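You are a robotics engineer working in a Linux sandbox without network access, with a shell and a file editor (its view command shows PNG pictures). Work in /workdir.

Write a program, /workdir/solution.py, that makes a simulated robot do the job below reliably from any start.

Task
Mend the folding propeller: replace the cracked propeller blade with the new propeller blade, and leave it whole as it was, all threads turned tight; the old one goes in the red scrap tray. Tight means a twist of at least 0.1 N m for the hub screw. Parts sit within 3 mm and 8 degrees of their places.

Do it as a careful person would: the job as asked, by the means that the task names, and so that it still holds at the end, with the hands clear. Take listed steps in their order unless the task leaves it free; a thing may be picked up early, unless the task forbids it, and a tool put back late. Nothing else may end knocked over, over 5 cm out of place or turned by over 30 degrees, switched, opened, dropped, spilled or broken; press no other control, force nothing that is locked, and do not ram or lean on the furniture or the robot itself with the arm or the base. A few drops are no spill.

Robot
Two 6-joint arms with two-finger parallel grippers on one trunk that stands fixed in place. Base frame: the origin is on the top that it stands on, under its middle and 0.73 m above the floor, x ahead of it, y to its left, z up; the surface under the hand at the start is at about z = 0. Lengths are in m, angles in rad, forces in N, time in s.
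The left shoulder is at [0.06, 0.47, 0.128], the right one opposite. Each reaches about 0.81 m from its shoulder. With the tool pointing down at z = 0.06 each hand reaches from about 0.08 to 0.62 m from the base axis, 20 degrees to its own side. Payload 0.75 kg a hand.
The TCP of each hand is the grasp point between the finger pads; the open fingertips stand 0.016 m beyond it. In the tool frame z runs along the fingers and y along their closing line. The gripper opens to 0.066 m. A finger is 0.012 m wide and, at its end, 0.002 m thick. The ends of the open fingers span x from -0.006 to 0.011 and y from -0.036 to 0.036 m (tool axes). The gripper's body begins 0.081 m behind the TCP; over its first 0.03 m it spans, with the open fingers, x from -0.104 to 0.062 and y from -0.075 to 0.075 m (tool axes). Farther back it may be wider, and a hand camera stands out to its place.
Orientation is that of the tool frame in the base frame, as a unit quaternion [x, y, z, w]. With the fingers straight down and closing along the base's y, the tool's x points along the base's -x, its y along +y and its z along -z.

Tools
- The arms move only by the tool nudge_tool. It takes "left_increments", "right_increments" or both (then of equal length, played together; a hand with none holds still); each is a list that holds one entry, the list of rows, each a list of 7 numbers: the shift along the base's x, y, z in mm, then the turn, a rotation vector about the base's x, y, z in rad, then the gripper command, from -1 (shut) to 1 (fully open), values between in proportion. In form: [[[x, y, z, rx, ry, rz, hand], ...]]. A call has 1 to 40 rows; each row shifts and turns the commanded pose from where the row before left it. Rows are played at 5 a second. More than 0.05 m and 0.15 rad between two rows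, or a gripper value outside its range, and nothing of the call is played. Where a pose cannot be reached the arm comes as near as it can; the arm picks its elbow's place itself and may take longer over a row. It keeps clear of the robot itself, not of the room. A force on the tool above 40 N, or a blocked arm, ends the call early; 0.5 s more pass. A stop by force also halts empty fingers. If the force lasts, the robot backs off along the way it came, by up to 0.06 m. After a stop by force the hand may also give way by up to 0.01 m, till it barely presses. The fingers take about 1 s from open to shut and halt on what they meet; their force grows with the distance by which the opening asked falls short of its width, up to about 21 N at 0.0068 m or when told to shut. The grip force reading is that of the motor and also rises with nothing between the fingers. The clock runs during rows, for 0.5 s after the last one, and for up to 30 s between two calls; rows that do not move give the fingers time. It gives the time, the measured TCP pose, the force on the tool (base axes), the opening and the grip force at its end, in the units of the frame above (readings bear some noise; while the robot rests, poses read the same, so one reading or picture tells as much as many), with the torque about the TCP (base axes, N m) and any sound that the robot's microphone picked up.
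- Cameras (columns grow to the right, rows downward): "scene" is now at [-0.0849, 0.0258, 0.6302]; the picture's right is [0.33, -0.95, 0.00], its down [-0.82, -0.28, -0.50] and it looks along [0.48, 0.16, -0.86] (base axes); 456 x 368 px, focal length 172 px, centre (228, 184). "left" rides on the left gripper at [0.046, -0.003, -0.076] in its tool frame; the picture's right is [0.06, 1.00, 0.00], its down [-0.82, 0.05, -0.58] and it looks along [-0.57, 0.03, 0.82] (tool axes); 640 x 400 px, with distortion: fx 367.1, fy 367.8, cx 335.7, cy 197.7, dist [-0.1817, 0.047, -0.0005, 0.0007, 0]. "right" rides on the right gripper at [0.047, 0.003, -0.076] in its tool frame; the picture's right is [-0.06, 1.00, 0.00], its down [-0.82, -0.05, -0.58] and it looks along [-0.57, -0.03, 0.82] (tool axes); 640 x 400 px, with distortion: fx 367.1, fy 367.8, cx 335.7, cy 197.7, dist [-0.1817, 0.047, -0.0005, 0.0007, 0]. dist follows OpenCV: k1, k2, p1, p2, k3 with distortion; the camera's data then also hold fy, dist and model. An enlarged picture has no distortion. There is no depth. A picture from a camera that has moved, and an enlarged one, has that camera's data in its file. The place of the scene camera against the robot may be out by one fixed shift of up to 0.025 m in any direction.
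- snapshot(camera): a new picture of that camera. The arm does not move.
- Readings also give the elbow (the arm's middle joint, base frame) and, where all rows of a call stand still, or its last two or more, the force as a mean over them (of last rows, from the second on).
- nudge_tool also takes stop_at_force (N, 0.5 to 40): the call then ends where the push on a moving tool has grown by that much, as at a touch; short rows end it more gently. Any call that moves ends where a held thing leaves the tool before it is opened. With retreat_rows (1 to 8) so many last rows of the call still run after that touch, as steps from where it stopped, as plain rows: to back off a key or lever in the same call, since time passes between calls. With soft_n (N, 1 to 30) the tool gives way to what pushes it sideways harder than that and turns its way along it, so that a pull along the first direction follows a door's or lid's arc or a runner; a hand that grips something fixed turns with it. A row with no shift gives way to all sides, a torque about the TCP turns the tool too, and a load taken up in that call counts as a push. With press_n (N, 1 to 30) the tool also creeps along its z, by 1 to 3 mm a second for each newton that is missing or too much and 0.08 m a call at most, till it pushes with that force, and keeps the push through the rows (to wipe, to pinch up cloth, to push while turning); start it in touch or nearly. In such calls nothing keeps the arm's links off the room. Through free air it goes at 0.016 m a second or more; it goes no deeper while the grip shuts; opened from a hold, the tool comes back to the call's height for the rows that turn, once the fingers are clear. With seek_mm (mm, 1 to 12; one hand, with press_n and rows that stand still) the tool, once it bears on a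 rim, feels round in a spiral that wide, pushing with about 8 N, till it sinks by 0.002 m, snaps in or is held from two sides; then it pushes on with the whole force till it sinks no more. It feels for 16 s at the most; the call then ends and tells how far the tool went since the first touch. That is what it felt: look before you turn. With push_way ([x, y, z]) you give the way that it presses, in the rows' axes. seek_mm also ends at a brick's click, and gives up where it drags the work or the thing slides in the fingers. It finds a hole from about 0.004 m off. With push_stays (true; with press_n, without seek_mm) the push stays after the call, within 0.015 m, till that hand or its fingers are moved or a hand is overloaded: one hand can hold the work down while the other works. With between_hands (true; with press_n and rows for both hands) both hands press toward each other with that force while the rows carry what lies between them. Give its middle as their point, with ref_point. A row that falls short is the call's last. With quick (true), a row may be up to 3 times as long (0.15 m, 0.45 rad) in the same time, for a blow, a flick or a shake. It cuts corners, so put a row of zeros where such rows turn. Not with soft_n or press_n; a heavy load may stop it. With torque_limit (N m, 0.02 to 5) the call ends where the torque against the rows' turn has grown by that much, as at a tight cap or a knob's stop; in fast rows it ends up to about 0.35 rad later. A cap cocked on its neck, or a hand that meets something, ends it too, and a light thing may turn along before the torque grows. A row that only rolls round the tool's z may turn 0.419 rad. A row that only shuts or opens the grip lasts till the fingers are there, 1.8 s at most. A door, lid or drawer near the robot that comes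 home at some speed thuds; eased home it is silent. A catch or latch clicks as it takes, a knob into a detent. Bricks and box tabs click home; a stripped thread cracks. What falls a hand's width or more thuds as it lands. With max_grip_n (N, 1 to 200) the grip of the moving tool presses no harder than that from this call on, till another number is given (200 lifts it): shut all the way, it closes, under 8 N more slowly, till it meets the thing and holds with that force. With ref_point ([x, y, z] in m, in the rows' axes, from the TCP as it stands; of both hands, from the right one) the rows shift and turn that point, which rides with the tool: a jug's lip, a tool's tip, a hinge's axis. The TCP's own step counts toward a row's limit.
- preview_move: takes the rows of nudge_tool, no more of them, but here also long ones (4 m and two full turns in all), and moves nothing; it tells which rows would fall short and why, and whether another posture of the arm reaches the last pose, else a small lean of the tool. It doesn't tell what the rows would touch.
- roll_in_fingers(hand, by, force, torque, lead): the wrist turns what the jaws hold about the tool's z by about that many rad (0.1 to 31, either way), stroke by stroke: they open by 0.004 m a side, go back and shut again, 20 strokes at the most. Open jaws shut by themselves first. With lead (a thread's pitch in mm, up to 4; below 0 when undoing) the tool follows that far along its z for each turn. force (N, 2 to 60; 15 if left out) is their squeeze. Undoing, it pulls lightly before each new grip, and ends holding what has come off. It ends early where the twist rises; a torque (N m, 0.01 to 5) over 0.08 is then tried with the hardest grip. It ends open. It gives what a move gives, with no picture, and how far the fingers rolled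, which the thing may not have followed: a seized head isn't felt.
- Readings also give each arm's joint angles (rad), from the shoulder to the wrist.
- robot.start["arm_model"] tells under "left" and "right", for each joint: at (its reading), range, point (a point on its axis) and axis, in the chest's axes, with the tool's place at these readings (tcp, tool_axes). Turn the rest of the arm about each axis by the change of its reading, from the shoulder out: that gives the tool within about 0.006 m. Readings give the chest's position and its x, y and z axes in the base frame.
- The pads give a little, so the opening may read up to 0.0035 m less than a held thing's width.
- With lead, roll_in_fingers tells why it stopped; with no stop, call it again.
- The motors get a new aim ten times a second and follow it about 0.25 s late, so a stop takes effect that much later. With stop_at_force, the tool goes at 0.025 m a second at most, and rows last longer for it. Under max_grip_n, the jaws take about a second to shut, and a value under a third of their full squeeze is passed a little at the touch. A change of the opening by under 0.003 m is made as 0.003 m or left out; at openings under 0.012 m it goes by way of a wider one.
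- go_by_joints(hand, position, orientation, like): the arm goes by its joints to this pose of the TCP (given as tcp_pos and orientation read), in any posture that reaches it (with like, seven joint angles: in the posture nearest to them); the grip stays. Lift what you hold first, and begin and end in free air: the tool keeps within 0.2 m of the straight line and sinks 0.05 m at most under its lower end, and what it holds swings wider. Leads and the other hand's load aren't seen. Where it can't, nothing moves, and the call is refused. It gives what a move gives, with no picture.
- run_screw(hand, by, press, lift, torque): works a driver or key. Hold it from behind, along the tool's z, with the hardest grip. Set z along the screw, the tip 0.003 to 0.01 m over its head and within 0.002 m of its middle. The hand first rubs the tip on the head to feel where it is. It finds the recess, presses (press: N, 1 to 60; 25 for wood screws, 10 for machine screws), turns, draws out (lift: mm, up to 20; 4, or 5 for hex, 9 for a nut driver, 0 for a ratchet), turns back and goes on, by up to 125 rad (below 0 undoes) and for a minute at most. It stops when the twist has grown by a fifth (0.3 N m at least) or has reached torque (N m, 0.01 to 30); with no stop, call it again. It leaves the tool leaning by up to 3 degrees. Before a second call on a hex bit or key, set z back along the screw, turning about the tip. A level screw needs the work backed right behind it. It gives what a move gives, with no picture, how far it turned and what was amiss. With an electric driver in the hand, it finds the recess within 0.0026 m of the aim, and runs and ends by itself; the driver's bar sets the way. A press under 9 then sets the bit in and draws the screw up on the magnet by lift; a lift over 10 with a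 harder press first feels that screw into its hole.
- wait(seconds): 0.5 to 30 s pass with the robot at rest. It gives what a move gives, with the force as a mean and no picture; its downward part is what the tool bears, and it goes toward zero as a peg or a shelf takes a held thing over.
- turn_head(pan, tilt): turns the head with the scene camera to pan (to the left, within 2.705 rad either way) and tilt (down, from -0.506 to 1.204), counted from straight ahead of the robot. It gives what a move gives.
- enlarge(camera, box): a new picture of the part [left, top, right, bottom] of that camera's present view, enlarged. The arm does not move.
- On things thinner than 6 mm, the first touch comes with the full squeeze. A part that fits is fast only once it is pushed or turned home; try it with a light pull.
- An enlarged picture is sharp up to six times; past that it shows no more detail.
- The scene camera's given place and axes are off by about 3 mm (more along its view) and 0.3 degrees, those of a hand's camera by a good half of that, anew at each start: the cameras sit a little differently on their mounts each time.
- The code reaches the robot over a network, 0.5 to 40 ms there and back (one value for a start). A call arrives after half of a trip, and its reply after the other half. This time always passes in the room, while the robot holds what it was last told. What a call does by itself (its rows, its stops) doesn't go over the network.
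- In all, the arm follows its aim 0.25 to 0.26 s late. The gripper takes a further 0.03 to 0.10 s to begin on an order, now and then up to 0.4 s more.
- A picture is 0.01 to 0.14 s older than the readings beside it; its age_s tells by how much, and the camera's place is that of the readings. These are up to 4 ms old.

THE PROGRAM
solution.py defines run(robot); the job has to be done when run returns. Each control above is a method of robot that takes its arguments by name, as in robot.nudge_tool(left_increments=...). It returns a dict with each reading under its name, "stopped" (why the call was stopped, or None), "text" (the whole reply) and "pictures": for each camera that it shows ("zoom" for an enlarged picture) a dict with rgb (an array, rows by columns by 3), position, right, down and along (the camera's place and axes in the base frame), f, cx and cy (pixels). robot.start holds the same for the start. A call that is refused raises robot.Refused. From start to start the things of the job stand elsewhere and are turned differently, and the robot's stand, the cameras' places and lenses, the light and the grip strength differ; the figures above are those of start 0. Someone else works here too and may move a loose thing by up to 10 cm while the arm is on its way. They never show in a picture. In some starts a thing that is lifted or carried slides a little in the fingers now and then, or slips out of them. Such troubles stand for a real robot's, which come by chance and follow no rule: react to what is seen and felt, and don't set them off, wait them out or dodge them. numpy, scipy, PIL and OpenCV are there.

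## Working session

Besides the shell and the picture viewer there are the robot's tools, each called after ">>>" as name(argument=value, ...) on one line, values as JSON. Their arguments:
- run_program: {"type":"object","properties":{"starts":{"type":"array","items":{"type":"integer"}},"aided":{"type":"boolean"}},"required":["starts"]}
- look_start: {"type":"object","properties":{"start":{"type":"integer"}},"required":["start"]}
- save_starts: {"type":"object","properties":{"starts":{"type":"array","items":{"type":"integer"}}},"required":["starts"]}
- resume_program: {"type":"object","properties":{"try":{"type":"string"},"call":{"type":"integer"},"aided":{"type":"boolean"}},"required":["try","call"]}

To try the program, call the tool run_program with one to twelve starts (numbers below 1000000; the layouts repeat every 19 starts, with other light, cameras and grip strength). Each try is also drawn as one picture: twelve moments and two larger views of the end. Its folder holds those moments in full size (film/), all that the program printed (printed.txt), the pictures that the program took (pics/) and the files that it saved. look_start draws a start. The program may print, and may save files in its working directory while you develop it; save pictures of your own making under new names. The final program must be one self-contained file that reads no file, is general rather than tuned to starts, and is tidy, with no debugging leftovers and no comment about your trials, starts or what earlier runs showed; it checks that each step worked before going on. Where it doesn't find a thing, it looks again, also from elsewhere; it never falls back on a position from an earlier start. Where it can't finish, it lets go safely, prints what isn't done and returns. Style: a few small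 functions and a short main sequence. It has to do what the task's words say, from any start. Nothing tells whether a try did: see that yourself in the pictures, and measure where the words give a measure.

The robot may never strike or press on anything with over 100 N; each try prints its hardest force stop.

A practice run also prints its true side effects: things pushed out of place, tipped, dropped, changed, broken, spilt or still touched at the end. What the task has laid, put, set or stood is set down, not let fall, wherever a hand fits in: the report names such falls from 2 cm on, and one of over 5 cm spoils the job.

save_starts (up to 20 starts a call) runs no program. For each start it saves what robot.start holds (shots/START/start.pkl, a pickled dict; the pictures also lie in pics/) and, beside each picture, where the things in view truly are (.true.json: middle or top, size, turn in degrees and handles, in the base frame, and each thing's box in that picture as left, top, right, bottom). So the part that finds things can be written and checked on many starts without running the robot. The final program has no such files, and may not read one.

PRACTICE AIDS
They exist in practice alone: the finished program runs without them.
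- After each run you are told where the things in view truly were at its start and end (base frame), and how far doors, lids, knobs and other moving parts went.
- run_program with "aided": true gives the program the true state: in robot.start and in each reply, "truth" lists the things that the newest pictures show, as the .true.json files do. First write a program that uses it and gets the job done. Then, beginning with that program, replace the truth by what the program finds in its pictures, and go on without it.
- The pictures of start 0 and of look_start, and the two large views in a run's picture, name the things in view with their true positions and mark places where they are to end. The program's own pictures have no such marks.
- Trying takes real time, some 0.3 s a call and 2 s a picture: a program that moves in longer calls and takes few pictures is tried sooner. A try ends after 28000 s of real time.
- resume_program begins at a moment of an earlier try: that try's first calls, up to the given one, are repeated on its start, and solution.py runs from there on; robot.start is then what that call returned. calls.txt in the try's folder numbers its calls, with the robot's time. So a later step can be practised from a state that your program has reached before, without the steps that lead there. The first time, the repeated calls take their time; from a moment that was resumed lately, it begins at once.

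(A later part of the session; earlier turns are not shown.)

```bash
cd /workdir && sed -n 1,430p job.py
```

```text
# ---------------------------------------------------------------- the bench

SAFE_Z = 155
PARKED = dict(left=down(300, 330, 220, -.5), right=down(300, -330, 220, .5))
TABLE_MIDDLE = np.array([250, -30, 0])
HAND_BODY = grid((-104, 62), (-75, 75), [-81])


class Grip:
    """The tool's pose on a thing, the thing's width there, and the lift that takes it off its peg."""

    def __init__(self, place, width, lift=25):
        self.pose, self.width, self.lift = place, width, lift


class Screw:
    """A hub screw: its x on the plate, the turns that it is out from its seat and the angle of its cross."""

    def __init__(self, x):
        self.x, self.out, self.angle, self.likeness = x, 0., None, 1.


def pinch(x, height, width, yaw=0, pitch=0, lift=25):
    """A grip by the place and the height of the fingertips."""
    return Grip(down(x, 0, height + 6 * abs(np.sin(pitch)), yaw, pitch) @ pose((0, 0, -16)), width, lift)


LEANS = [*product((0, .25, -.25, .45, -.45), (0, .35, -.35)), *product((.6, -.6), (0, .35, -.35)),
         *product((.45, -.45, .6, -.6), (.55, -.55))]
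BLADE_GRIPS = [pinch(0, 3, 24, flip + skew, pitch) for pitch, skew in LEANS for flip in (0, np.pi)]
EDGE_GRIPS = [pinch(104, -2.5, 28, flip, pitch) for pitch in (0, .25, .45, -.25, .6, -.45) for flip in (0, np.pi)]
PLATE_GRIPS = [pinch(1.5, 6, 15, 0, pitch, 40) for pitch in (0, -.2, -.35)]
CAP_GRIPS = [pinch(0, 17, 27.5, yaw, lift=45) for yaw in np.radians([15, -45, 75])]
RING_GRIP = BLADE_GRIPS[0]


class Bench:
    """The robot's parts and the things of the job."""

    def __init__(self, robot):
        self.robot, self.belief = robot, Belief()
        self.arms = self.left, self.right = [Arm(robot, self.belief, side) for side in ('left', 'right')]
        self.head = Head(robot, self.belief)
        self.jig = Body(self.belief, 'propeller jig', BASE + moved(CAP_SEAT, CAP), JIG_MARKS)
        self.tray = Body(self.belief, 'scrap tray', TRAY, TRAY_MARKS)
        self.block = Body(self.belief, 'screw block', BLOCK, BLOCK_MARKS)
        self.cap = Body(self.belief, 'spinner cap', CAP, CAP_MARKS, CAP_SEAT, CAP_GRIPS)
        self.plate = Body(self.belief, 'hub plate', PLATE, PLATE_MARKS, PLATE_SEAT, PLATE_GRIPS)
        self.new = Body(self.belief, 'new blade', BLADE, BLADE_MARKS, BLADE_SEAT, BLADE_GRIPS, NEW_HINTS)
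        self.old = Body(self.belief, 'cracked blade', BLADE, BLADE_MARKS, BLADE_SEAT, BLADE_GRIPS, OLD_HINTS)
        self.parts, self.screws = [self.cap, self.plate, self.old, self.new], [Screw(-18), Screw(18)]
        for thing in (self.jig, self.tray, self.new):
            thing.local = pose(TABLE_MIDDLE)

    def uprights(self):
        """What stands up from the jig's base, as convex hulls; nothing before the jig has been found."""
        seats = [OTHER_SEAT] + [BLADE_SEAT] * (self.jig in (self.old.parent, self.new.parent))
        hulls = UPRIGHTS + [apply(seat, BLADE_BOX) for seat in seats]
        return [apply(self.jig.pose, hull) for hull in hulls if self.jig.found]

    def holder(self, thing):
        return thing.parent if thing.parent in self.arms and thing.parent.gap > 4 else None


def overhead(T):
    return above(T, max(SAFE_Z - T[2, 3], 0))


def rise(arm):
    if arm.pose[2, 3] < SAFE_Z - 15:
        arm.go(overhead(arm.pose))
    if arm.lost:
        arm.sync()


def travel(arm, T):
    """Takes the hand over everything on the bench to above a pose."""
    rise(arm)
    arm.swing(overhead(T))


def park(*arms):
    for arm in arms:
        if norm(minus(arm.pose, PARKED[arm.side])[:3]) > 40:
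            travel(arm, PARKED[arm.side])


# ---------------------------------------------------------------- finding things

def calibrate_fingers(arm):
    """Finds where the camera sits relative to the fingertips, by each finger and then by both."""
    fingers = Body(arm.belief, 'fingers', [(finger(arm.gap, side, 50), 'dark') for side in (-1, 1)])
    fingers.put(pose(), np.zeros(6), arm)
    arm.eye.put(arm.eye.local, (2, 2, 3, .003, .003, .003), arm)
    view = arm.look(apply(arm.pose, (2, 0, 14)), 105, past_fingers=False)
    for outline in fingers.outlines:
        fit(view, fingers, [outline], .5)
    if not fit(view, fingers, least=.7):
        raise Mishap(f'the {arm.side} fingers do not show clearly')


def screw_rise(bench, screw):
    """How far a screw's head stands above the plate."""
    plate = bench.plate
    return np.clip(screw.out if plate.parent is bench.jig else 0 if plate.parent else 7 - plate.pose[2, 3], 0, 7)


def outlines_of(bench, thing):
    """The edges by which a thing is known where it is now."""
    if thing is bench.plate:
        return PLATE + [moved(pose((screw.x, 0, 4 + screw_rise(bench, screw))), SCREW)[0] for screw in bench.screws]
    return LOOSE_BLADE if thing.outlines is BLADE and not thing.parent and thing.pose[2, 3] < 40 else thing.outlines


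def colour_share(view, points, colour):
    """The share of these points, as far as they show, that have a colour."""
    u = view.project(points)
    u = u[view.shows(u)]
    return map_coordinates(view.colours[colour], [u[:, 1], u[:, 0]], order=1).mean() if len(u) > 2 else 1


def agreement(view, thing):
    """How well the worst group of a thing's colour marks matches a picture."""
    print('  agree', thing.name, np.round([colour_share(view, apply(thing.pose, points), colour) for points, colour in thing.marks], 2))  #D
    return min(colour_share(view, apply(thing.pose, points), colour) for points, colour in thing.marks)


def sight(bench, arm, thing, point=None, width=None, least=.25):
    """Measures a thing by a hand's camera; tells whether it is there, as far as the camera can see."""
    view = arm.look(point, width)
    if not width and sum(len(view.outline(hull)[1]) for hull, _ in placed(thing, thing.outlines)) < 30:
        return True
    return fit(view, thing, outlines_of(bench, thing), least) and (bool(thing.parent) or agreement(view, thing) > .5)


def table_view(bench):
    return bench.head.look(TABLE_MIDDLE, 900).without(bench.uprights())


def overview(bench):
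    park(*bench.arms)
    return table_view(bench)


def views_round(bench, point):
    """Pictures of the table near a point: by the head, then by each hand from several sides."""
    yield overview(bench)
    for arm in bench.arms[::-1]:
        for yaw in (1.6, .8, 0, -.8, -1.6):
            ways = [flat(*point[:2], 0, yaw) @ down(-45, 0, z) for z in (260, 220, 180)]
            ways = [T for T in ways if arm.plan(T) is not None]
            if ways and not any(arm is thing.parent for thing in bench.parts):
                arm.opening = FULL_OPEN
                travel(arm, ways[0])
                yield arm.look().frozen()
        park(arm)
    yield overview(bench)


def propped(view, part):
    """Whether a loose part may rest on something else than the bare mat."""
    return colour_share(view, apply(part.pose, np.vstack([p for p, _ in part.marks[2:]])), 'mat') < .92


def twins(bench, thing):
    """The other blades, which might be taken for this one."""
    others = [blade.pose for blade in (bench.old, bench.new) if blade.found and blade is not thing]
    return [apply(T, BLADE_BOX) for T in (*others, bench.jig.pose @ OTHER_SEAT) if thing.outlines is BLADE]


def locate(bench, thing, view, radius, least):
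    """Searches a picture for a thing that lies on the mat or on something low; tells whether it is there."""
    round_part = dict(yaws=[yaw_of(thing.pose)]) if thing in (bench.cap, bench.plate) else {}
    place, score = find([view.without(twins(bench, thing))], [*thing.marks, *thing.hints], thing.pose[:2, 3], radius, **round_part)
    print('locate', thing.name, '%.2f' % score, pr(minus(place, np.eye(4)))); save(view, name='locate', pts=apply(place, np.vstack([p for p, _ in thing.marks])))  #D
    if score > least:
        thing.put(place, lying(10, .06))
        if thing.seat is not None and propped(view, thing):
            print('propped')  #D
            thing.put(above(place, 5), (10, 10, 7, .06, .08, .06))
        close = bench.head.look(place[:3, 3], 400).without(bench.uprights() * (thing is not bench.jig))
        fit(close, thing, PLATE if thing is bench.plate else outlines_of(bench, thing), .25)
    return score > least


def locate_leaning(bench, blade, views):
    """Searches pictures from several sides for a blade that may lean on something; tells whether it is there."""
    views = [view.without(twins(bench, blade)) for view in views]
    dump_views(bench, blade, views)  #D
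    place, score = find(views, [*blade.marks, *blade.hints], apply(blade.pose, BLADE_MIDDLE), 240,
                        np.arange(-np.pi, np.pi, .05), BLADE_RESTS, 3)
    print('leaning', blade.name, len(views), '%.2f' % score, apply(place, BLADE_MIDDLE).round(), 'yaw %.0f slope %.0f' % (np.degrees(yaw_of(place)), np.degrees(np.arcsin(place[2, 0]))))  #D
    if score > .3:
        blade.put(place, (4, 4, 4, .1, .05, .05))
    return score > .3


def on_hub(bench, part):
    """Whether a part that was last over its seat lies there; a blade may lie beside its pin."""
    seat, is_blade = bench.jig.pose @ part.seat, part.outlines is BLADE
    if norm((part.pose - seat)[:2, 3]) > 25:
        return False
    travel(bench.right, seat @ part.grips[0].pose)
    view = bench.right.look() if is_blade else bench.right.look(seat[:3, 3], 110)
    for aside in (0, 10, -10, 19, -19) if is_blade else [0]:
        part.put(part.seat @ flat(0, aside, 0, -aside / 140), (3, 3, 4, .08, .08, .06), bench.jig)
        if fit(view, part, least=.45):
            return True
    return False


def search(bench, thing):
    """Finds a thing on the hub or on the table, round where it last was."""
    if thing.parent and on_hub(bench, thing):
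        return
    if thing.outlines is BLADE:
        views = views_round(bench, apply(thing.pose, BLADE_MIDDLE))
        first = next(views)
        found = locate(bench, thing, first, 370, .85) or locate_leaning(bench, thing, [first, *views])
    else:
        views = (view.without(bench.uprights()) for view in views_round(bench, thing.pose[:3, 3]))
        found = any(locate(bench, thing, view, 170 if thing.found else 370, .6) for view in views)
    if not found:
        raise Failure(f'the {thing.name} was not found')


def head_likeness(view, centres):
    """How much each point is like the middle of a screw's top, whose face ends in two circular edges."""
    level = view.circles(centres, (2.7, 4.1, 3, 4.4), 64)
    across, middle = level[:, 2:] - level[:, :2], level[:, 2:] + level[:, :2]
    along = .45 * (np.roll(middle, 1, 2) - np.roll(middle, -1, 2))
    return (across ** 2 / (across ** 2 + along ** 2 + .04 ** 2)).mean((1, 2))


def orient_plate(bench):
    """Finds by its screws how the plate is turned."""
    plate, arm = bench.plate, bench.right
    travel(arm, down(*plate.pose[:2, 3], SAFE_Z, yaw_of(plate.pose)) @ pose((30, 0, 0)))
    view = arm.look(apply(plate.pose, (0, 0, 8)), 80)
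    fit(view, plate, least=.2)
    tops = lathe([(r, 7.7 + screw_rise(bench, bench.screws[0])) for r in np.arange(16.5, 19.6, .3)], n=360)
    likeness = head_likeness(view, apply(plate.pose, tops))
    likeness = maximum_filter1d(likeness.reshape(-1, 360).max(0), 7, mode='wrap').reshape(2, 180).min(0)
    turn = wrap(2 * np.radians(likeness.argmax())) / 2
    print('orient %.0f %.2f' % (np.degrees(turn), likeness.max()))  #D
    if likeness.max() < .35:
        raise Failure('the screws are no longer in the hub plate')
    if not can_take(bench, arm, (plate.pose @ flat(0, 0, 0, turn))[None], PLATE_GRIPS[0]):
        turn += np.pi
    plate.put(plate.local @ flat(0, 0, 0, turn), (1, 1, .5, .003, .003, .05), plate.parent)


def crack_contrast(bench, blade):
    """How much thin bright lines stand out on a blade."""
    view = bench.head.look(apply(blade, (90, 0, 0)), 200)
    ridges = cv2.morphologyEx(view.channels['light'], cv2.MORPH_TOPHAT, np.ones((9, 9)))
    u = view.project(apply(blade, grid(np.r_[60:125], np.r_[-8:9], [4])))
    return np.percentile(map_coordinates(ridges, [u[:, 1], u[:, 0]], order=1), 96)


def survey(bench, jig):
    """Finds the jig, with the cracked blade on its -y side, and the loose things; measures the arms against the jig."""
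    for arm in bench.arms:
        calibrate_fingers(arm)
    for thing in (jig, bench.tray, bench.new):
        search(bench, thing)
    cracks = [crack_contrast(bench, jig.pose @ flat(0, 0, 0, turn) @ BLADE_SEAT) for turn in (0, np.pi)]
    print('cracks', np.round(cracks, 2))  #D
    if cracks[1] > cracks[0]:
        jig.put(jig.pose @ flat(0, 0, 0, np.pi), lying(15, .02))
    hub = jig.pose[:2, 3]
    for arm, places in ((bench.left, [(230, 130), (300, 170)]), (bench.right, hub - [(90, 110), (45, 0), (30, 60)])):
        for place in places:
            travel(arm, down(*place, 165, np.arctan2(*(hub - place)[::-1])))
            fit(arm.look(), jig, least=.25)
        park(arm)
    bench.cap.put(CAP_SEAT, np.zeros(6), jig)
    bench.plate.put(PLATE_SEAT, (.1, .1, .1, 0, 0, .01), jig)
    bench.old.put(BLADE_SEAT, (.4, .4, .2, .003, .003, .015), jig)


# ---------------------------------------------------------------- choosing places and grips

def clearance(bench, cell=4):
    """A function that tells how far points of the table now are from anything that is not bare mat."""
    xs, ys = np.arange(-100, 600, cell), np.arange(-520, 520, cell)
    bare = cv2.medianBlur((chart([overview(bench)], xs, ys, 0)('mat') > .55).astype(np.uint8), 3)
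    room = cv2.distanceTransform(np.pad(bare, 1), cv2.DIST_L2, 5)[1:-1, 1:-1] * cell
    return lambda p: map_coordinates(room, [(p[..., 0] - xs[0]) / cell, (p[..., 1] - ys[0]) / cell], order=1)


def hand_hits(T, points):
    x, y, z = apply(inv(T), points).T
    body = (z < -75) & (x > -110) & (x < 70) & (np.abs(y) < 82)
    camera = (z < -55) & (x > 15) & (x < 75) & (np.abs(y) < 30)
    fingers = (z < 16) & (np.abs(x - 3) < 17 - .3 * z) & (np.abs(y) < 32 - .4 * z)
    return np.any(body | camera | fingers)


def workable(bench, arm, places, grip, margin=1.):
    """Those places of a thing at which the arm can come down with this grip."""
    uprights = np.vstack(bench.uprights())
    for place in places[arm.may_reach(places @ grip.pose)]:
        T = place @ grip.pose
        clear = place[2, 3] > 50 or not hand_hits(T, uprights)
        if clear and arm.plan(T, margin=margin) is not None and arm.plan(overhead(T), T, margin=.5) is not None:
            yield place


def can_take(bench, arm, places, grip, margin=1.):
    return next(workable(bench, arm, places, grip, margin), None) is not None


def parking_spots(bench, part):
    """Bare places for a round part, the best first: in easy reach of the right arm, out of the way of the blades."""
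    room, spots = clearance(bench), grid(np.arange(100, 560, 10), np.arange(-480, -130, 10), [0])
    reach = norm(spots[:, :2] - bench.right.pivots[0, :2], axis=1)
    merit = (np.minimum(room(spots), 60) - .04 * np.abs(reach - 380)) * (reach > 280)
    for other, distance in ((bench.jig, 150), (bench.cap, 100)):
        merit[norm(spots - other.pose[:3, 3] * [1, 1, 0], axis=1) < distance] = 0
    yaw = yaw_of(bench.jig.pose @ part.seat)
    return np.reshape([flat(*spots[i], yaw) for i in np.argsort(-merit) if merit[i] > 30], (-1, 4, 4))


def block_corners(bench):
    """Places for the plate on the screw block, with the hand clear of what stands behind it.

    There the screws hang beside the block; on the mat they stand on their tips and may topple.
    """
    block, arm, lookout = bench.block, bench.right, down(*apply(bench.jig.pose, (60, -90, SAFE_Z)))
    views = [overview(bench)]
    if not bench.holder(bench.plate) and arm.plan(lookout) is not None:
        arm.opening = FULL_OPEN
        travel(arm, lookout)
        views.append(arm.look().without(bench.uprights()))
    place, score = find(views, block.marks, bench.jig.pose[:2, 3], 220)
    print('locate block %.2f' % score, pr(minus(place, np.eye(4))))  #D
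    block.put(place, lying(6, .06))
    views = [*views[1:], bench.head.look(place[:3, 3], 300).without(bench.uprights())]
    if score < .7 or not any([fit(view, block, least=.3) for view in views]):
        return np.zeros((0, 4, 4))
    room, lines = clearance(bench), [grid(np.r_[0:600:4], [block.pose[1, 3] + y], [0]) for y in (-80, 0, 80)]
    mat_end = min(line[room(line) > 0, 0].max(initial=0) for line in lines)
    depth = lambda corner: apply(corner @ PLATE_GRIPS[0].pose, HAND_BODY)[:, 0].max()
    corners = sorted((block.pose @ corner for corner in BLOCK_CORNERS), key=depth)
    print('mat end', mat_end, [int(depth(corner)) for corner in corners])  #D
    return np.reshape([corner for corner in corners
                       if depth(corner) < mat_end + 55 and norm((corner - bench.cap.pose)[:2, 3]) > 62], (-1, 4, 4))


def relay_spots(bench):
    """Bare places for a blade, the best first."""
    room, turns = clearance(bench), np.array([flat(0, 0, 0, yaw) for yaw in np.radians(np.arange(-180, 180, 15))])
    spots = np.concatenate([pose(place) @ turns for place in grid(np.r_[140:420:8], np.r_[-240:140:16], [0])])
    axis = np.stack([spots[:, :3, 3] + x * spots[:, :3, 0] for x in range(0, 169, 21)])
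    margin = (room(axis) - np.c_[[22, 14, 16, 16, 16, 16, 14, 10, 4]]).min(0)
    merit = np.minimum(margin, 25) - .15 * norm(axis[0] - (235, 0, 0), axis=1)
    return spots[[i for i in np.argsort(-merit) if margin[i] > 8]]


def tray_spots(bench):
    return np.array([bench.tray.pose @ flat(0, 0, 4, turn) @ pose((-78, 0, 0)) for turn in (0, np.pi)])


def ways_to_take(bench, thing, margin):
    """The arms and grips by which a thing can be had."""
    if bench.holder(thing):
        return [(thing.parent, thing.grip)]
    is_blade = thing.outlines is BLADE
    grips, arms = [RING_GRIP] if is_blade and thing.parent else thing.grips, bench.arms if is_blade else [bench.right]
    return ((arm, grip) for grip in grips for arm in arms if can_take(bench, arm, thing.pose[None], grip, margin))


# ---------------------------------------------------------------- taking, putting down, fitting

def check_hold(bench, thing):
    if not bench.holder(thing):
        raise Mishap(f'the {thing.name} has left the fingers')


def approach(bench, arm, thing, grip):
    """Goes down to a thing while watching it, until the open fingers stand round it."""
    hand = lambda height=0: above(thing.pose @ grip.pose, height)
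    park(*(other for other in bench.arms if other is not arm))
    arm.opening = FULL_OPEN
    travel(arm, hand())
    for height, width in ((None, None), (55, None), (22, 95)):
        if height:
            arm.opening = grip.width + (12 if width else 30)
            arm.go(hand(height))
        if not thing.parent:
            bench.belief.fade(thing.slot, 1, np.multiply(lying(3, .03), [1, 1, 0, 0, 0, 1]))
        if not sight(bench, arm, thing, apply(hand(), (0, 0, 12)) if width else None, width):
            raise Mishap(f'the {thing.name} is not where it was')
    arm.go(hand(6), 8)
    arm.trim(hand(5), 1.5, tries=2)
    arm.press(hand())


def take(bench, arm, thing, grip):
    """Grips a thing and lifts it."""
    if bench.holder(thing):
        return
    approach(bench, arm, thing, grip)
    hand = lambda: thing.pose @ grip.pose
    if abs(arm.pose[2, 3] - hand()[2, 3]) > 1.2:
        arm.trim(hand(), 1, tries=1)
    show(arm, 'at', hand())  #D
    if not -4 < arm.jaws(0) - grip.width < 2:
        show(arm, 'missed', hand())  #D
        arm.jaws(grip.width + 12)
        raise Mishap(f'the fingers missed the {thing.name}')
    show(arm, 'shut', hand())  #D
    home, local = (thing.local, lying(1, .02), thing.parent), inv(arm.pose) @ thing.pose
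    local[1, 3] -= apply(local @ grip.pose, (0, 0, 0))[1]
    thing.put(local, (1, .4, 1, .01, .02, .03), arm)
    thing.grip, top = grip, above(arm.pose, grip.lift)
    arm.go(top, 4)
    show(arm, 'up', top)  #D
    check_hold(bench, thing)
    if arm.pose[2, 3] < top[2, 3] - grip.lift / 2:
        arm.press(arm.pose)
        arm.jaws(grip.width + 12)
        thing.put(*home)
        raise Mishap(f'the {thing.name} does not come free')


def watch_tip(blade):
```

```bash
cd /workdir && sed -n 430,850p job.py
```

```text
def watch_tip(blade):
    """Measures a held blade by its tip; gives the rest of that picture if the tip shows."""
    view = blade.parent.look(apply(blade.pose, (135, 0, 0)), 110)
    return fit(view, blade, AEROFOIL, .35) and view.without([apply(blade.pose, AEROFOIL[0][0])])


def examine(bench, thing):
    """Measures how a thing sits in the fingers: it may have slid, and a blade may droop."""
    check_hold(bench, thing)
    arm, tip_in_view = thing.parent, thing.grip is RING_GRIP
    thing.put(thing.local, (2, .4, 2, .008, .1 if tip_in_view else .04, .04), arm)
    if thing.outlines is BLADE and not (tip_in_view and watch_tip(thing)):
        sight(bench, arm, thing)
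    sight(bench, arm, thing, apply(arm.pose, (0, 0, 12)), 95)
    print('in hand', thing.name, pr(minus(inv(thing.local), thing.grip.pose)), 'gap %.1f' % arm.gap, st(thing.name[-5:]))  #D


def watch_support(bench, thing, support):
    """Measures what a held thing is to be laid on; tells whether it shows."""
    support.put(support.pose, lying(4, .03))
    held = apply(thing.pose, np.vstack([hull for hull, _ in thing.outlines]))
    return fit(thing.parent.look().without([held, *bench.uprights()]), support, least=.2)


def set_down(bench, thing, place, support=None):
    """Carries a held thing to a place on the mat or on a support and lets go of it there."""
    arm, base = thing.parent, lambda: support.pose if support else pose()
    local, doubt = inv(base()) @ place, 0
    hand = lambda height: above(base() @ local, height) @ inv(thing.local)
    travel(arm, hand(0))
    if support is bench.tray and agreement(table_view(bench), support) < .7:
        raise Mishap(f'the {support.name} is not where it was')
    if support:
        watch_support(bench, thing, support)
    arm.go(hand(30))
    examine(bench, thing)
    if support is bench.block and not watch_support(bench, thing, support):
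        doubt = np.array([0, 0, 4, .05, .05, 0])
    arm.go(hand(12), 8)
    arm.trim(hand(9), 2.5, tries=2)
    arm.press(hand(-1.5), 3)
    show(arm, 'set', hand(0))  #D
    check_hold(bench, thing)
    if thing.pose[2, 3] > place[2, 3] + 8:
        raise Mishap(f'the place for the {thing.name} is not free')
    arm.jaws(thing.grip.width + 9)
    thing.put(flat(*thing.pose[:2, 3], place[2, 3], yaw_of(thing.pose)), np.add(lying(3, .04), doubt))
    arm.go(above(arm.pose, 25), 6)
    rise(arm)
    if support is bench.block: print('ON BLOCK', on_block(), st('hub plate'), st('hub screw'))  #D


def carry(bench, thing, places, support=None):
    """Takes a thing to the first of these places that an arm can; tells whether there is one."""
    for margin in (2, 1):
        for arm, grip in ways_to_take(bench, thing, margin):
            for place in workable(bench, arm, places, grip, margin):
                print('carry', thing.name, arm.side, pr(minus(grip.pose, down(0, 0, 0))), 'to', pr(minus(place, np.eye(4))))  #D
                take(bench, arm, thing, grip)
                set_down(bench, thing, place, support)
                return True
    return False


def put_aside(bench, part):
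    if part is bench.plate and carry(bench, part, block_corners(bench), bench.block):
        return
    if not carry(bench, part, relay_spots(bench) if part.outlines is BLADE else parking_spots(bench, part)):
        raise Failure(f'there is no room in reach for the {part.name}')


def hand_over(bench, blade, takers):
    """Lays a blade where one of these arms can have it with its grip; tells whether there is such a place."""
    spots = relay_spots(bench)
    for margin in (2, 1):
        for (taker, next_grip), (arm, grip) in product(takers, ways_to_take(bench, blade, margin)):
            for spot in workable(bench, arm, spots[taker.may_reach(spots @ next_grip.pose)], grip, margin):
                if can_take(bench, taker, spot[None], next_grip, margin):
                    print('hand over', blade.name, arm.side, BLADE_GRIPS.index(grip), 'to', pr(minus(spot, np.eye(4))), taker.side, BLADE_GRIPS.index(next_grip))  #D
                    take(bench, arm, blade, grip)
                    set_down(bench, blade, spot)
                    return True
    return False


def tipping(spot, grip, side):
    """The hand's way down to where a blade stands on its edge, and sideways to tip it over."""
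    T = spot @ pose(turn=(-.35 * side, 0, 0)) @ grip.pose
    return [overhead(T)] + [pose(side * sweep * spot[:3, 1] + (0, 0, height)) @ T
                            for sweep, height in ((0, 30), (0, 13), (6.5, 23), (38, 23))]


def shift_on_edge(bench, blade, side=1):
    """Moves a blade by its aerofoil, which stands up on its edge in the squeeze; tells whether an arm can.

    Tipped toward its y side the blade lies as before, tipped the other way it is turned over.
    """
    spots, uprights = relay_spots(bench), np.vstack(bench.uprights())
    for grip, arm in product(EDGE_GRIPS, bench.arms):
        near = arm.may_reach(spots @ grip.pose) & can_take(bench, arm, blade.pose[None], grip)
        for path in (tipping(spot, grip, side) for spot in spots[near]):
            if arm.plan(*path, margin=2) is not None and not any(hand_hits(T, uprights) for T in path):
                print('on edge', blade.name, arm.side, EDGE_GRIPS.index(grip), 'to', pr(minus(path[2] @ inv(grip.pose), np.eye(4))), side)  #D
                approach(bench, arm, blade, grip)
                arm.jaws(0)
                arm.press(above(blade.pose @ grip.pose, 12))
                arm.jaws(0)
                show(arm, 'edge', blade.pose @ grip.pose); print(st('blade', True, arm.side))  #D
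                arm.go(above(arm.pose, 20), 4)
                travel(arm, path[0])
                arm.go(path[1])
                arm.press(path[2], 4)
                show(arm, 'edge down', path[2]); print(st('blade', True, arm.side))  #D
                arm.jaws(arm.gap + 13)
                for T in path[3:]:
                    arm.go(T, 3)
                search(bench, blade)
                return True
    return False


def bring_to(bench, blade, takers):
    """Passes a blade over the table until one of these arms can have it with its grip."""
    any_grip = [(arm, grip) for grip in BLADE_GRIPS for arm in dict(takers)]
    for _ in range(7):
        if any(way in takers for way in ways_to_take(bench, blade, 1)):
            return
        if not (hand_over(bench, blade, takers) or hand_over(bench, blade, any_grip) or shift_on_edge(bench, blade)):
            break
    raise Failure(f'the {blade.name} cannot be brought into reach')


def watch_hub(bench, part):
    """Measures a held part and the hub under it in one picture; tells whether both show."""
    arm, jig = bench.right, bench.jig
    depth, width, hub = (55, 110, toned(MOTOR, 'not_blue')) if part is bench.cap else (70, 95, BARE_HUB)
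    view = arm.look(apply(jig.pose, (0, 0, depth)), width)
    shows = fit(view, part, BLADE[:2] if part is bench.new else outlines_of(bench, part), .25)
    view = view.without(hull for hull, _ in placed(part, part.outlines))
    if fit(view, jig, hub, .3):
        return shows
    bench.belief.fade(arm.slot[6:], 1, 2 * FLEX_SIGMA)
    return fit(view, jig, hub, .2) and shows


def line_up(bench, part, hand):
    """Brings a held part to a pose just over its peg, and a blade's tip over its fork; tells whether all is in sight."""
    examine(bench, part)
    watch_hub(bench, part)
    bench.right.go(hand(), 5)
    check_hold(bench, part)
    part.put(part.local, (.3, .1, .3, .003, .015, .005), bench.right)
    under_tip = part is bench.new and watch_tip(part)
    if under_tip:
        fit(under_tip, bench.jig, FORK, .3)
    return watch_hub(bench, part)


def mount(bench, part, entry, catch, push, aim=(0, 0), attempts=9):
    """Lowers a held part over its peg and pushes it home.

    It meets the peg at the entry's height above its seat, and is on it once it has sunk to the catch's.
    The cap slides in the fingers under the push, so its snap tells that it is home.
    """
    arm, seat = bench.right, lambda: flat(*aim) @ bench.jig.pose @ part.seat
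    hand, height = lambda up: above(seat(), up) @ inv(part.local), lambda: (part.pose - seat())[2, 3]
    tell = lambda tag: print(tag, pr(minus(part.pose, seat())), arm.reply['right_wrist_force'], st(part.name[-5:], True)[-2:])  #D
    travel(arm, hand(entry + 20))
    arm.go(hand(entry + 20))
    arm.heard = ''
    for attempt in range(attempts):
        if not line_up(bench, part, lambda: hand(entry + 5)):
            continue
        aside = .35 * np.sqrt(attempt) * np.array([-np.sin(2.4 * attempt - 2.4), -np.cos(2.4 * attempt - 2.4)])
        arm.trim(flat(*aside) @ hand(entry + 3), .9, part.local[:3, 3])
        arm.press(above(arm.pose, entry - 7 - height()))
        arm.wiggle()
        tell('in')  #D
        if height() < catch:
            arm.press(above(arm.pose, -push - height()), 3)
            tell('seated')  #D
            if 'snap' in arm.heard if part is bench.cap else height() < 3 and norm((part.pose - seat())[:2, 3]) < 4:
                break
        arm.go(above(arm.pose, entry + 5 - height()), 5)
    else:
        put_aside(bench, part)
        raise Mishap(f'the {part.name} does not go onto the hub in this grip')
    arm.press(arm.pose)
    arm.jaws(part.grip.width + 10)
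    part.put(part.seat, (.4, .4, .3, .003, .003, .03), bench.jig)
    arm.go(above(arm.pose, 30), 5)
    if not sight(bench, arm, part, apply(part.pose, (0, 0, 8)), 100):
        raise Mishap(f'the {part.name} does not sit on the hub')
    tell('left')  #D


# ---------------------------------------------------------------- the screws

SWEEP, SCREW_GAP = .55, 18
THREAD, PAST_SEAT = 6., .06  # in turns, of 1 mm each


def screw_grip(bench, screw, height, roll=0):
    """The tool's pose round a screw's head, with the fingertips so high above the plate."""
    return bench.plate.pose @ down(screw.x, 0, 19.2 + height, np.pi * (screw.x > 0)) @ pose((1.5, 0, 0), (0, 0, roll))


def stroke_ends(bench, screw, way):
    """The tool's roll at the start and the end of a stroke: the boss and the wrist's range limit it."""
    arm = bench.right
    room = arm.limits[5] + [.06, -.06] - arm.plan(screw_grip(bench, screw, 0), margin=-1)[5]
    return np.clip([-SWEEP, SWEEP], *room)[::way]


def watch_screw(bench, screw):
    """Measures the angle of a screw's cross; gives roughly how far its head stands above the plate."""
    plate = bench.plate
    view = bench.right.look(apply(plate.pose, (.7 * screw.x, 0, 8)), 60)
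    LOUD[0] = 0  #D
    fit(view, plate, least=.2)
    LOUD[0] = 1  #D
    centres = grid([screw.x], np.arange(-1.5, 1.6, .1), np.arange(6, 16.5, .15))
    likeness = head_likeness(view, apply(plate.pose, centres))
    best = centres[likeness.argmax()]
    notches, face = view.circles(apply(plate.pose, best), (3.1, 3.7), 120)[0]
    wave = np.tanh(np.abs(notches - face) / .25) @ np.exp(4j * np.arange(120) * np.pi / 60)
    screw.angle, screw.likeness = np.angle(wave) / 4, .6 * screw.likeness + .4 * likeness.max()
    dump(bench, view, screw.x, best, wave); TRUE[0] += ' L%.2f' % likeness.max()  #D
    return best[2] - 8


def reach_screw(bench, screw, way):
    """Brings the open fingers down round a screw's head."""
    arm = bench.right
    hand = lambda extra, roll=0: screw_grip(bench, screw, max(screw.out - 2, .5) + extra, roll)
    arm.jaws(SCREW_GAP)
    travel(arm, hand(0))
    fit(arm.look(), bench.jig, BASE + moved(PLATE_SEAT, PLATE), .25)
    for extra in (24, 11):
        arm.go(hand(extra))
        sight(bench, arm, bench.plate, apply(bench.plate.pose, (0, 0, 10)), 75)
    arm.go(hand(1), 4)
    arm.trim(hand(1))
    arm.go(hand(1, stroke_ends(bench, screw, way)[0]))
    watch_screw(bench, screw)


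def stroke(bench, screw, way, press=0):
    """Rolls a screw's head once between the fingers, clockwise if the way is 1; tells whether it followed.

    With a press, in mm, the fingertips bear on the plate, which takes the load off the head while it turns.
    """
    arm, before, (first, last) = bench.right, screw.angle, stroke_ends(bench, screw, way)
    start = screw_grip(bench, screw, -press or max(screw.out - 2, .7), first)
    if norm(minus(start, arm.pose) * [1, 1, .7, 20, 20, 20]) > 1:
        arm.play(arm.line(start, 25), free=not press)
    was = minus(arm.pose, start)  #D
    sweep = last - first
    if arm.roll((0, 0), (sweep, 0), (0, 0), (0, SCREW_GAP), (-sweep, SCREW_GAP), (0, SCREW_GAP), rate=.4):
        reach_screw(bench, screw, way)
    height, likely = watch_screw(bench, screw), .55 * abs(sweep)
    turned = likely + wrap(4 * (way * (before - screw.angle) - likely)) / 4
    screw.out -= way * turned / (2 * np.pi)
    screw.out += np.clip(np.clip(screw.out, height - 2.2, height + 2.2) - screw.out, -.2, .2)
    print('  s', screw.x, way, 'out %.2f h %.1f sh %.2f' % (screw.out, height, turned / abs(sweep)), 'P%g' % press, was[:3].round(1), minus(arm.pose, start)[:3].round(1), TRUE[0], 'F%.0f' % arm.reply['right_wrist_force'][2])  #D
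    return turned > .3 * abs(sweep)


def undo(bench, screw):
    """Runs a screw out of its thread; it stays standing in the plate."""
    screw.out, stalls = min(screw.out, THREAD - .7), 0
    reach_screw(bench, screw, -1)
    for _ in range(100):
        stiff = screw.out < .15 or stalls > 0 and screw.out < 2
        stalls = 0 if stroke(bench, screw, -1, stiff * min(2 + 3 * stalls, 11)) else stalls + 1
        if screw.out > THREAD + .35:
            return
    raise Failure('a hub screw does not come out')


def tighten(bench, screw):
    """Runs a screw down and on past its seat, until the fingers slip round it however hard they bear on the plate."""
    stalls = 0
    reach_screw(bench, screw, 1)
    for _ in range(100):
        followed = stroke(bench, screw, 1, (screw.out < .45 or stalls > 0) * min(2 + 3 * stalls, 8))
        stalls = 0 if followed or screw.out > 2.5 else stalls + 1
        if screw.likeness < .42:
            raise Failure('a hub screw is not in its hole')
        if stalls >= (3 if screw.out < -PAST_SEAT else 7):
            return
    raise Failure('a hub screw does not go in')


# ---------------------------------------------------------------- the steps

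def remove_cap(bench, cap):
    if cap.parent:
        put_aside(bench, cap)


def remove_plate(bench, plate):
    if plate.parent is bench.jig:
        for screw in bench.screws:
            undo(bench, screw)
    if plate.parent:
        put_aside(bench, plate)


def in_tray(bench):
    place, score = find([bench.head.look(bench.tray.pose[:3, 3], 320)], SCRAP_MARKS, bench.tray.pose[:3, 3], 110)
    print('in tray %.2f' % score, pr(minus(place, np.eye(4))))  #D
    return score > .64 and norm(apply(inv(bench.tray.pose) @ place, (78, 0, 0))) < 35


def scrap(bench, blade):
    search(bench, bench.tray)
    if not in_tray(bench):
        bring_to(bench, blade, [(arm, grip) for grip, arm in product(BLADE_GRIPS, bench.arms)
                                if can_take(bench, arm, tray_spots(bench), grip)])
        carry(bench, blade, tray_spots(bench), bench.tray)
    park(*bench.arms)
    if not in_tray(bench):
        raise Mishap(f'the {blade.name} is not in the tray')


def fit_blade(bench, blade):
    bring_to(bench, blade, [(bench.right, RING_GRIP)])
    take(bench, bench.right, blade, RING_GRIP)
    mount(bench, blade, entry=9.7, catch=5.2, push=2, aim=(0, -.7))


def fetch(bench, part):
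    """Takes the plate or the cap with a grip that also serves at the hub."""
    for arm, grip in ways_to_take(bench, part, 1):
        if can_take(bench, arm, (bench.jig.pose @ part.seat)[None], grip):
            return take(bench, arm, part, grip)
    raise Failure(f'the {part.name} is out of reach')


def fit_plate(bench, plate):
    fetch(bench, plate)
    for screw in bench.screws:
        screw.out = THREAD
    mount(bench, plate, entry=27, catch=22.5, push=2)


def tighten_screws(bench, _):
    for screw in bench.screws:
        tighten(bench, screw)


def fit_cap(bench, cap):
    fetch(bench, cap)
    mount(bench, cap, entry=10, catch=8.5, push=14, attempts=2)


def recover(bench, thing):
    """Takes the hands out of the way and finds the thing again, unless it is still held."""
    if thing.parent in bench.arms and not bench.holder(thing):
        thing.put(inv(bench.jig.pose) @ thing.pose, np.zeros(6), bench.jig)
    park(*bench.arms)
    if not bench.holder(thing) and not (thing is bench.old and in_tray(bench)):
        bench.right.opening = FULL_OPEN
        search(bench, thing)
        if thing is bench.plate and all(screw.out > THREAD - .1 for screw in bench.screws):
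            orient_plate(bench)


def persist(bench, step, thing, tries=6):
    for attempt in range(tries):
        try:
            if attempt:
                recover(bench, thing)
            return step(bench, thing)
        except Mishap as mishap:
            print(f'Trying again: {mishap}')
            report(bench)  #D
    raise Failure('it went wrong too often')


def let_go(bench):
    """Puts down whatever is still held and takes the hands clear."""
    try:
        for thing in bench.parts:
            if bench.holder(thing):
                put_aside(bench, thing)
        park(*bench.arms)
    except (Failure, bench.robot.Refused) as failure:
        print(f'The hands could not be cleared: {failure}')


STEPS = [('find the parts', survey, 'jig'),
         ('take the spinner cap off', remove_cap, 'cap'),
         ('undo the screws and take the hub plate off', remove_plate, 'plate'),
         ('put the cracked blade in the scrap tray', scrap, 'old'),
         ('set the new blade on its pin', fit_blade, 'new'),
         ('put the hub plate back', fit_plate, 'plate'),
         ('turn the screws tight', tighten_screws, 'plate'),
         ('push the spinner cap on', fit_cap, 'cap')]


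def run(robot):
    robot = Spy(robot)  #D
    bench, todo = Bench(robot), list(STEPS)
    try:
        while todo:
            _, step, part = todo[0]
            stage(bench, step.__name__)  #D
            persist(bench, step, getattr(bench, part))
            todo.pop(0)
    except (Failure, robot.Refused) as failure:
        print(f'Stopped, as {failure}. Not done: ' + '; '.join(name for name, _, _ in todo))
    let_go(bench)
    stage(bench, 'end')  #D
```

```bash
cd /workdir && cat dev.py; echo ------; cat e.py; echo -----; cat mk fin lg; ls tools; cat tools/off.py
```

```text
import pickle, sys
np.set_printoptions(precision=3,suppress=True,linewidth=170)
NS=[0];LOUD=[1]
def pr(d): return str(np.round(np.r_[d[:3],np.degrees(d[3:])],1))
def save(v,outlines=(),name='o',pts=None):
    im=np.clip(v.image,0,255).astype(np.uint8).copy();im[v.clear==0]=im[v.clear==0]//2+np.uint8([60,0,60])
    for V,ch in outlines:
        for u in v.outline(V)[1]: cv2.circle(im,tuple(int(a*16) for a in u),8,(255,255,0),-1,cv2.LINE_AA,4)
    if pts is not None:
        for u in v.project(np.atleast_2d(pts)): cv2.circle(im,tuple(int(a*16) for a in u),24,(255,0,255),-1,cv2.LINE_AA,4)
    NS[0]+=1;cv2.imwrite('v%03d_%s.png'%(NS[0],name.replace(' ','_')),im[:,:,::-1])
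_fit=fit
def fit(view,body,outlines=None,least=.4):
    A=inv(view.eye.pose)@body.pose;B=body.pose;ok=_fit(view,body,outlines,least);ol=placed(body,outlines or body.outlines);n=m=0;px=max(.6,.25*view.focal[0]/norm(ol[0][0].mean(0)-view.eye.pose[:3,3]))
    for h,c in ol:
        _,u,nn=view.outline(h);o,g=view.edges(c,u,nn,2+px);n+=len(u);m+=int((g&(abs(o)<.4+px)).sum())
    if LOUD[0]:
        save(view,ol,body.name);print('  fit%d'%NS[0],body.name,ok,m,n,'rel',pr(minus(inv(view.eye.pose)@body.pose,A)),'at',pr(minus(body.pose,np.eye(4))))
    return ok
def show(a,tag='',T=None):
    r=a.reply;print(tag,a.side[0],'t%.0f'%r['time_s'],pr(minus(a.pose,down(0,0,0) if T is None else T)),'F',np.array(r[a.side+'_wrist_force']),'gap %.1f'%a.gap,(r['stopped'] or '')[:90],r.get('heard') or '')
def truths(robot,cam='scene'): return robot.snapshot(camera=cam).get('truth',[])
def truth(robot,*names,cam='scene'):
    for t in truths(robot,cam):
        if any(n in t['name'] for n in names): print('   T',t['name'],t.get('centre'),'yaw',t['yaw'],'tilt',t.get('tilt'),t.get('foot_top_z'))
class _P(pickle.Pickler):
    def persistent_id(s,o):
        if hasattr(o,'Refused') and not isinstance(o,type): return 'robot'
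        if isinstance(o,type) and o.__name__ in globals() and globals()[o.__name__] is o and o.__module__ not in sys.modules: return o.__name__
        if isinstance(o,type) and o.__name__ in ('Belief','Body','View','Head','Arm','Bench','Grip','Screw'): return o.__name__
def keep(obj,name='state'): _P(open(name+'.pkl','wb')).dump(obj)
def restore(robot,f):
    u=pickle.Unpickler(open('/workdir/runs/'+f,'rb'))
    class U(pickle.Unpickler):
        def persistent_load(s,k): return robot if k=='robot' else globals()[k]
    return U(open('/workdir/runs/'+f,'rb')).load()
_take=Arm.take
def _t(s,r):
    if r.get('stopped') or r.get('heard'): print('  !!',s.side,'t%.1f'%r['time_s'],(r.get('stopped') or '')[:110],r.get('heard') or '')
    return _take(s,r)
Arm.take=_t

import builtins
_log=open('log.txt','w') if __name__!='solution' and 'OFF' not in globals() else None
def print(*a,**k):
    builtins.print(*a,**k,file=_log or sys.stdout,flush=True)
    if _log and str(a[0]).startswith(('Trying','Stopped','The hands')): builtins.print(*a)

TR=[[]];TRUE=[''];RB=[None];ND=[0]
class Spy:
    def __init__(s,r): s.r=r;s.Refused=r.Refused;s.start=r.start;RB[0]=s
    def __getattr__(s,k):
        f=getattr(s.r,k)
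        def g(**a):
            r=f(**a)
            if k in('snapshot','enlarge'): TR[0]=r.get('truth',[])
            return r
        return g
def st(name='hub screw',snap=False,cam='right'):
    if snap and 'truth' in RB[0].start: RB[0].snapshot(camera=cam)
    return [(*np.round(np.array(a['centre'])*1e3).astype(int).tolist(),int(a['yaw']),a['tilt']) for a in TR[0] if name in a['name'] and 'centre' in a and not any(w in a['name'] for w in('lens','gimbal','block','driver'))]
def report(b):
    if 'truth' in RB[0].start:
        st(snap=True,cam='scene');print('  TRUTH',*[(n,st(n)) for n in('cracked','blade','hub plate','hub screw','spinner','red scrap')])
def stage(b,name):
    print('=====',name,b.robot.wait(seconds=.5)['time_s']);keep(b,name);report(b)
def again(robot,f,side='right',opening=None):
    b=restore(robot,f)
    for a in b.arms:
        a.take(robot.start);a.lost=True;a.aim=a.q+a.sag
    if opening is not None: getattr(b,side).opening=opening
    return b
class Eye:
    def __init__(s,T): s.pose=T
def dump(b,view,x,best,wave):
    p=apply(b.plate.pose,(x,0,0));t=[a for a in st() if abs(a[1]-p[1])<15]
    TRUE[0]='T z%d %d e%.0f'%(t[0][2]-73,t[0][3],(np.degrees(np.angle(wave)/4)-t[0][3]+45)%90-45) if t else ''
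    TRUE[0]+=' y%.1f w%.2f'%(best[1],abs(wave)/120)
    ND[0]+=1
    if ND[0]%6==1:
        v=dict(view.__dict__);v['eye']=view.eye.pose;v.pop('channels',0);v.pop('colours',0);v['image']=np.clip(v['image'],0,255).astype(np.uint8)
        pickle.dump(dict(view=v,plate=b.plate.pose,x=x,truth=t,best=best),open('d%03d.pkl'%ND[0],'wb'))
def resume(robot,folder,name):
    robot=Spy(robot);b=restore(robot,folder+'/'+name+'.pkl');relink(b);todo=STEPS[[s[1].__name__ for s in STEPS].index(name):]
    for _,step,part in todo:
        stage(b,step.__name__);persist(b,step,getattr(b,part))
    let_go(b);stage(b,'end')
def relink(b):
    b.new.outlines=b.old.outlines=BLADE;b.cap.grips=CAP_GRIPS;b.plate.grips=PLATE_GRIPS;b.new.grips=b.old.grips=BLADE_GRIPS
    for t in b.parts:
        if t.grip: t.grip=([g for g in t.grips if np.allclose(g.pose,t.grip.pose)]+t.grips)[0]
def pack(view):
    v=dict(view.__dict__);v['eye']=view.eye.pose;v.pop('channels',0);v.pop('colours',0);v['image']=np.clip(v['image'],0,255).astype(np.uint8);return v
def unpack(d):
    v=View.__new__(View);v.__dict__.update(d);v.eye=Eye(d['eye']);v.image=d['image'].astype(np.float32);return v
LAST=[None]
def dump_views(b,t,views):
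    if 'OFF' in globals(): return
    ND[0]+=1;pickle.dump(dict(views=[pack(v) for v in views],pose=t.pose,name=t.name,jig=b.jig.pose,truth=LAST[0]),open('m%03d.pkl'%ND[0],'wb'))
import traceback
_run=run
def run(robot):
    try: (globals().get('main') or _run)(robot)
    except Exception as e:
        print(traceback.format_exc());builtins.print('CRASH',repr(e)[:150])
def on_block():
    st(snap=True);p,k=st('hub plate'),st('screw block' and 'screw block') or [(*np.round(np.array(a['centre'])*1e3).tolist(),a['yaw']) for a in TR[0] if a['name']=='screw block']
    if p and k: return np.abs(apply(inv(flat(*k[0][:2],0,np.radians(k[0][3]))),(*p[0][:2],0))[:2]).round(1)
------
def full(name,near=None):
    out=[]
    for cam in ('scene','right','left'):
        for a in RB[0].snapshot(camera=cam).get('truth',[]):
            if a['name']==name and 'centre' in a:
                q=(*np.round(np.array(a['centre'])*1e3).astype(int).tolist(),int(a['yaw']),a['tilt'],*np.round(np.array(a['foot_top_z'])*1e3).astype(int).tolist())
                if not(name=='propeller blade' and q[2]==67 and q[4]==0 and q[3]>80 and q[3]<100) and q not in out: out.append(q)
        if out and name!='hub screw': break
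    return out
_fit2=fit
B=[None]
def fit(view,body,outlines=None,least=.4):
    ok=_fit2(view,body,outlines,least)
    if B[0] and body is B[0].new and view.eye.parent and LOUD[0]:
        tr=[(a['centre'],a['yaw'],a['tilt']) for a in TR[0] if a['name']=='propeller blade' and norm(np.array(a['centre'])*1e3-apply(body.pose,BLADE_MIDDLE))<45]
        v=pack(view);v['image']=cv2.imencode('.png',v['image'])[1];v['clear']=cv2.imencode('.png',v['clear'])[1];ND[0]+=1
        pickle.dump(dict(view=v,pose=body.pose,truth=tr,held=body.parent in B[0].arms,ok=ok,grip=body.grip and body.grip.pose),open('f%03d.pkl'%ND[0],'wb'))
    return ok
def drop(b,t,rng,name):
    arm=b.right
    if t.outlines is BLADE: bring_to(b,t,[(arm,RING_GRIP)]);take(b,arm,t,RING_GRIP)
    else: fetch(b,t)
    hand=lambda h:above(b.jig.pose@t.seat,h)@inv(t.local);low=dict(cap=12,plate=30).get(t.name.split()[-1],12)
    travel(arm,hand(low+25));arm.go(hand(low+25));examine(b,t);arm.go(hand(low),5);u=rng.uniform();top=SAFE_Z-hand(0)[2,3]
    if u<.45: qs=arm.line(hand(rng.uniform(low+4,top)),rng.choice([4,20]));qs=[arm.q]*2+qs
    else:
        rise(arm);T=overhead((flat(235,0,0,rng.choice([-2.3,1.57,-1.57,3.1])) if t.outlines is BLADE else flat(420,-300,0,yaw_of(t.pose)))@t.grip.pose);q=arm.plan(T,margin=.3)
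        if q is None: q=arm.plan(overhead(flat(235,-50,0,-1.57)@t.grip.pose),margin=.3)
        n=int(max(8,np.abs(q-arm.q).max()/.09));qs=[]
        for between in np.linspace(arm.q,q,n+1)[1:int(n*rng.uniform(0,.8))+3]:
            there=arm.forward(between+arm.offset)[0];qs.append(arm.solve(above(there,SAFE_Z-there[2,3]),between))
    arm.send([q+arm.sag for q in qs],[0]*(len(qs)-2)+[t.grip.width+6]*2);arm.take(b.robot.wait(seconds=1.5))
    LAST[0]=full(name);print('DROP',name,'u%.2f'%u,(t.pose-b.jig.pose)[:3,3].round(),LAST[0],full('hub screw') if t is b.plate else '');arm.jaws(0)
def main(robot):
    robot=Spy(robot);b=Bench(robot);B[0]=b;now=lambda:robot.wait(seconds=.5)['time_s']
    for _,step,part in STEPS[:3]: stage(b,step.__name__);persist(b,step,getattr(b,part))
    rng=np.random.default_rng(int(abs(robot.start['left_tcp_pos'][0])*1e4))
    for t,name,last,step in ((b.old,'cracked propeller blade',4,scrap),(b.new,'propeller blade',4,fit_blade),(b.cap,'spinner cap',1,put_aside),(b.plate,'hub plate',1,None)):
        stage(b,t.name.replace(' ','_'))
        try:
            for k in range(last):
                if t.outlines is BLADE and now()>(1150 if t is b.old else 1750): break
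                persist(b,lambda b,t:drop(b,t,rng,name),t,3);recover(b,t)
                print('FOUND',apply(t.pose,BLADE_MIDDLE if t.outlines is BLADE else (0,0,0)).round(),'yaw %.0f slope %.0f'%(np.degrees(yaw_of(t.pose)),np.degrees(np.arcsin(t.pose[2,0]))),'t%.0f'%now())
            if step: persist(b,step,t,3);print('DONE',full(name))
        except (Failure,robot.Refused) as f:
            print('FAILED',f,full(name));park(*b.arms)
            for a in b.arms: a.jaws(66)
            if t.parent in b.arms: t.put(t.pose,np.zeros(6))
            if t is b.old: t.put(flat(900,900),np.zeros(6))
-----
#!/bin/bash
cd /workdir; touch job.py; cat core.py models.py job.py dev.py e.py > solution.py
#!/bin/bash
cd /workdir; cat core.py models.py job.py | grep -v '  #D$' > solution.py
#!/bin/bash
# lg RUN START [pattern]
grep -v '^  fit.*True' /workdir/runs/$1_start$2/log.txt | grep -E "${3:-.}" | tr -s ' ' | cut -c1-${W:-150}
blk.py
cover.py
cset.py
e1.py
ed.py
ef.py
hubst.py
kin.py
mont.py
off.py
plan.py
relay.py
t.py
tf.py
turns.py
vis.py
"""offline harness: from off import *"""
import json,glob,sys,os
OFF=1
exec(''.join(open('/workdir/'+f).read() for f in ('core.py','models.py','job.py','dev.py')))
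def pic(f):
    d=json.load(open(f[:-4]+'.json'));d['rgb']=cv2.imread(f)[:,:,::-1].copy();return d
def ortho(v,T,xs,ys,z,scale=4):
    X,Y=np.meshgrid(np.arange(*xs,1/scale),np.arange(*ys,1/scale)[::-1]);u=v.project(apply(T,np.dstack([X,Y,X*0+z]))).astype(np.float32)
    im=np.clip(cv2.remap(v.image,u[...,0],u[...,1],cv2.INTER_LINEAR)*1.3,0,255).astype(np.uint8)[:,:,::-1].copy()
    for x in range(int(np.ceil(xs[0]/10)*10),int(xs[1]),10):
        for y in range(int(np.ceil(ys[0]/5)*5),int(ys[1]),5): cv2.circle(im,(int((x-xs[0])*scale),int((ys[1]-y)*scale)),1,(0,255,255) if y else (255,0,255),-1)
        cv2.putText(im,str(x),(int((x-xs[0])*scale)-8,10),0,.33,(255,255,255))
    return im
```

```bash
cd /workdir && cp job.py job_v7.py && cp core.py core_v7.py && cp models.py models_v7.py && : > e.py && ./mk && python -c "import ast;ast.parse(open('solution.py').read())"
```

```text
(no output)
```

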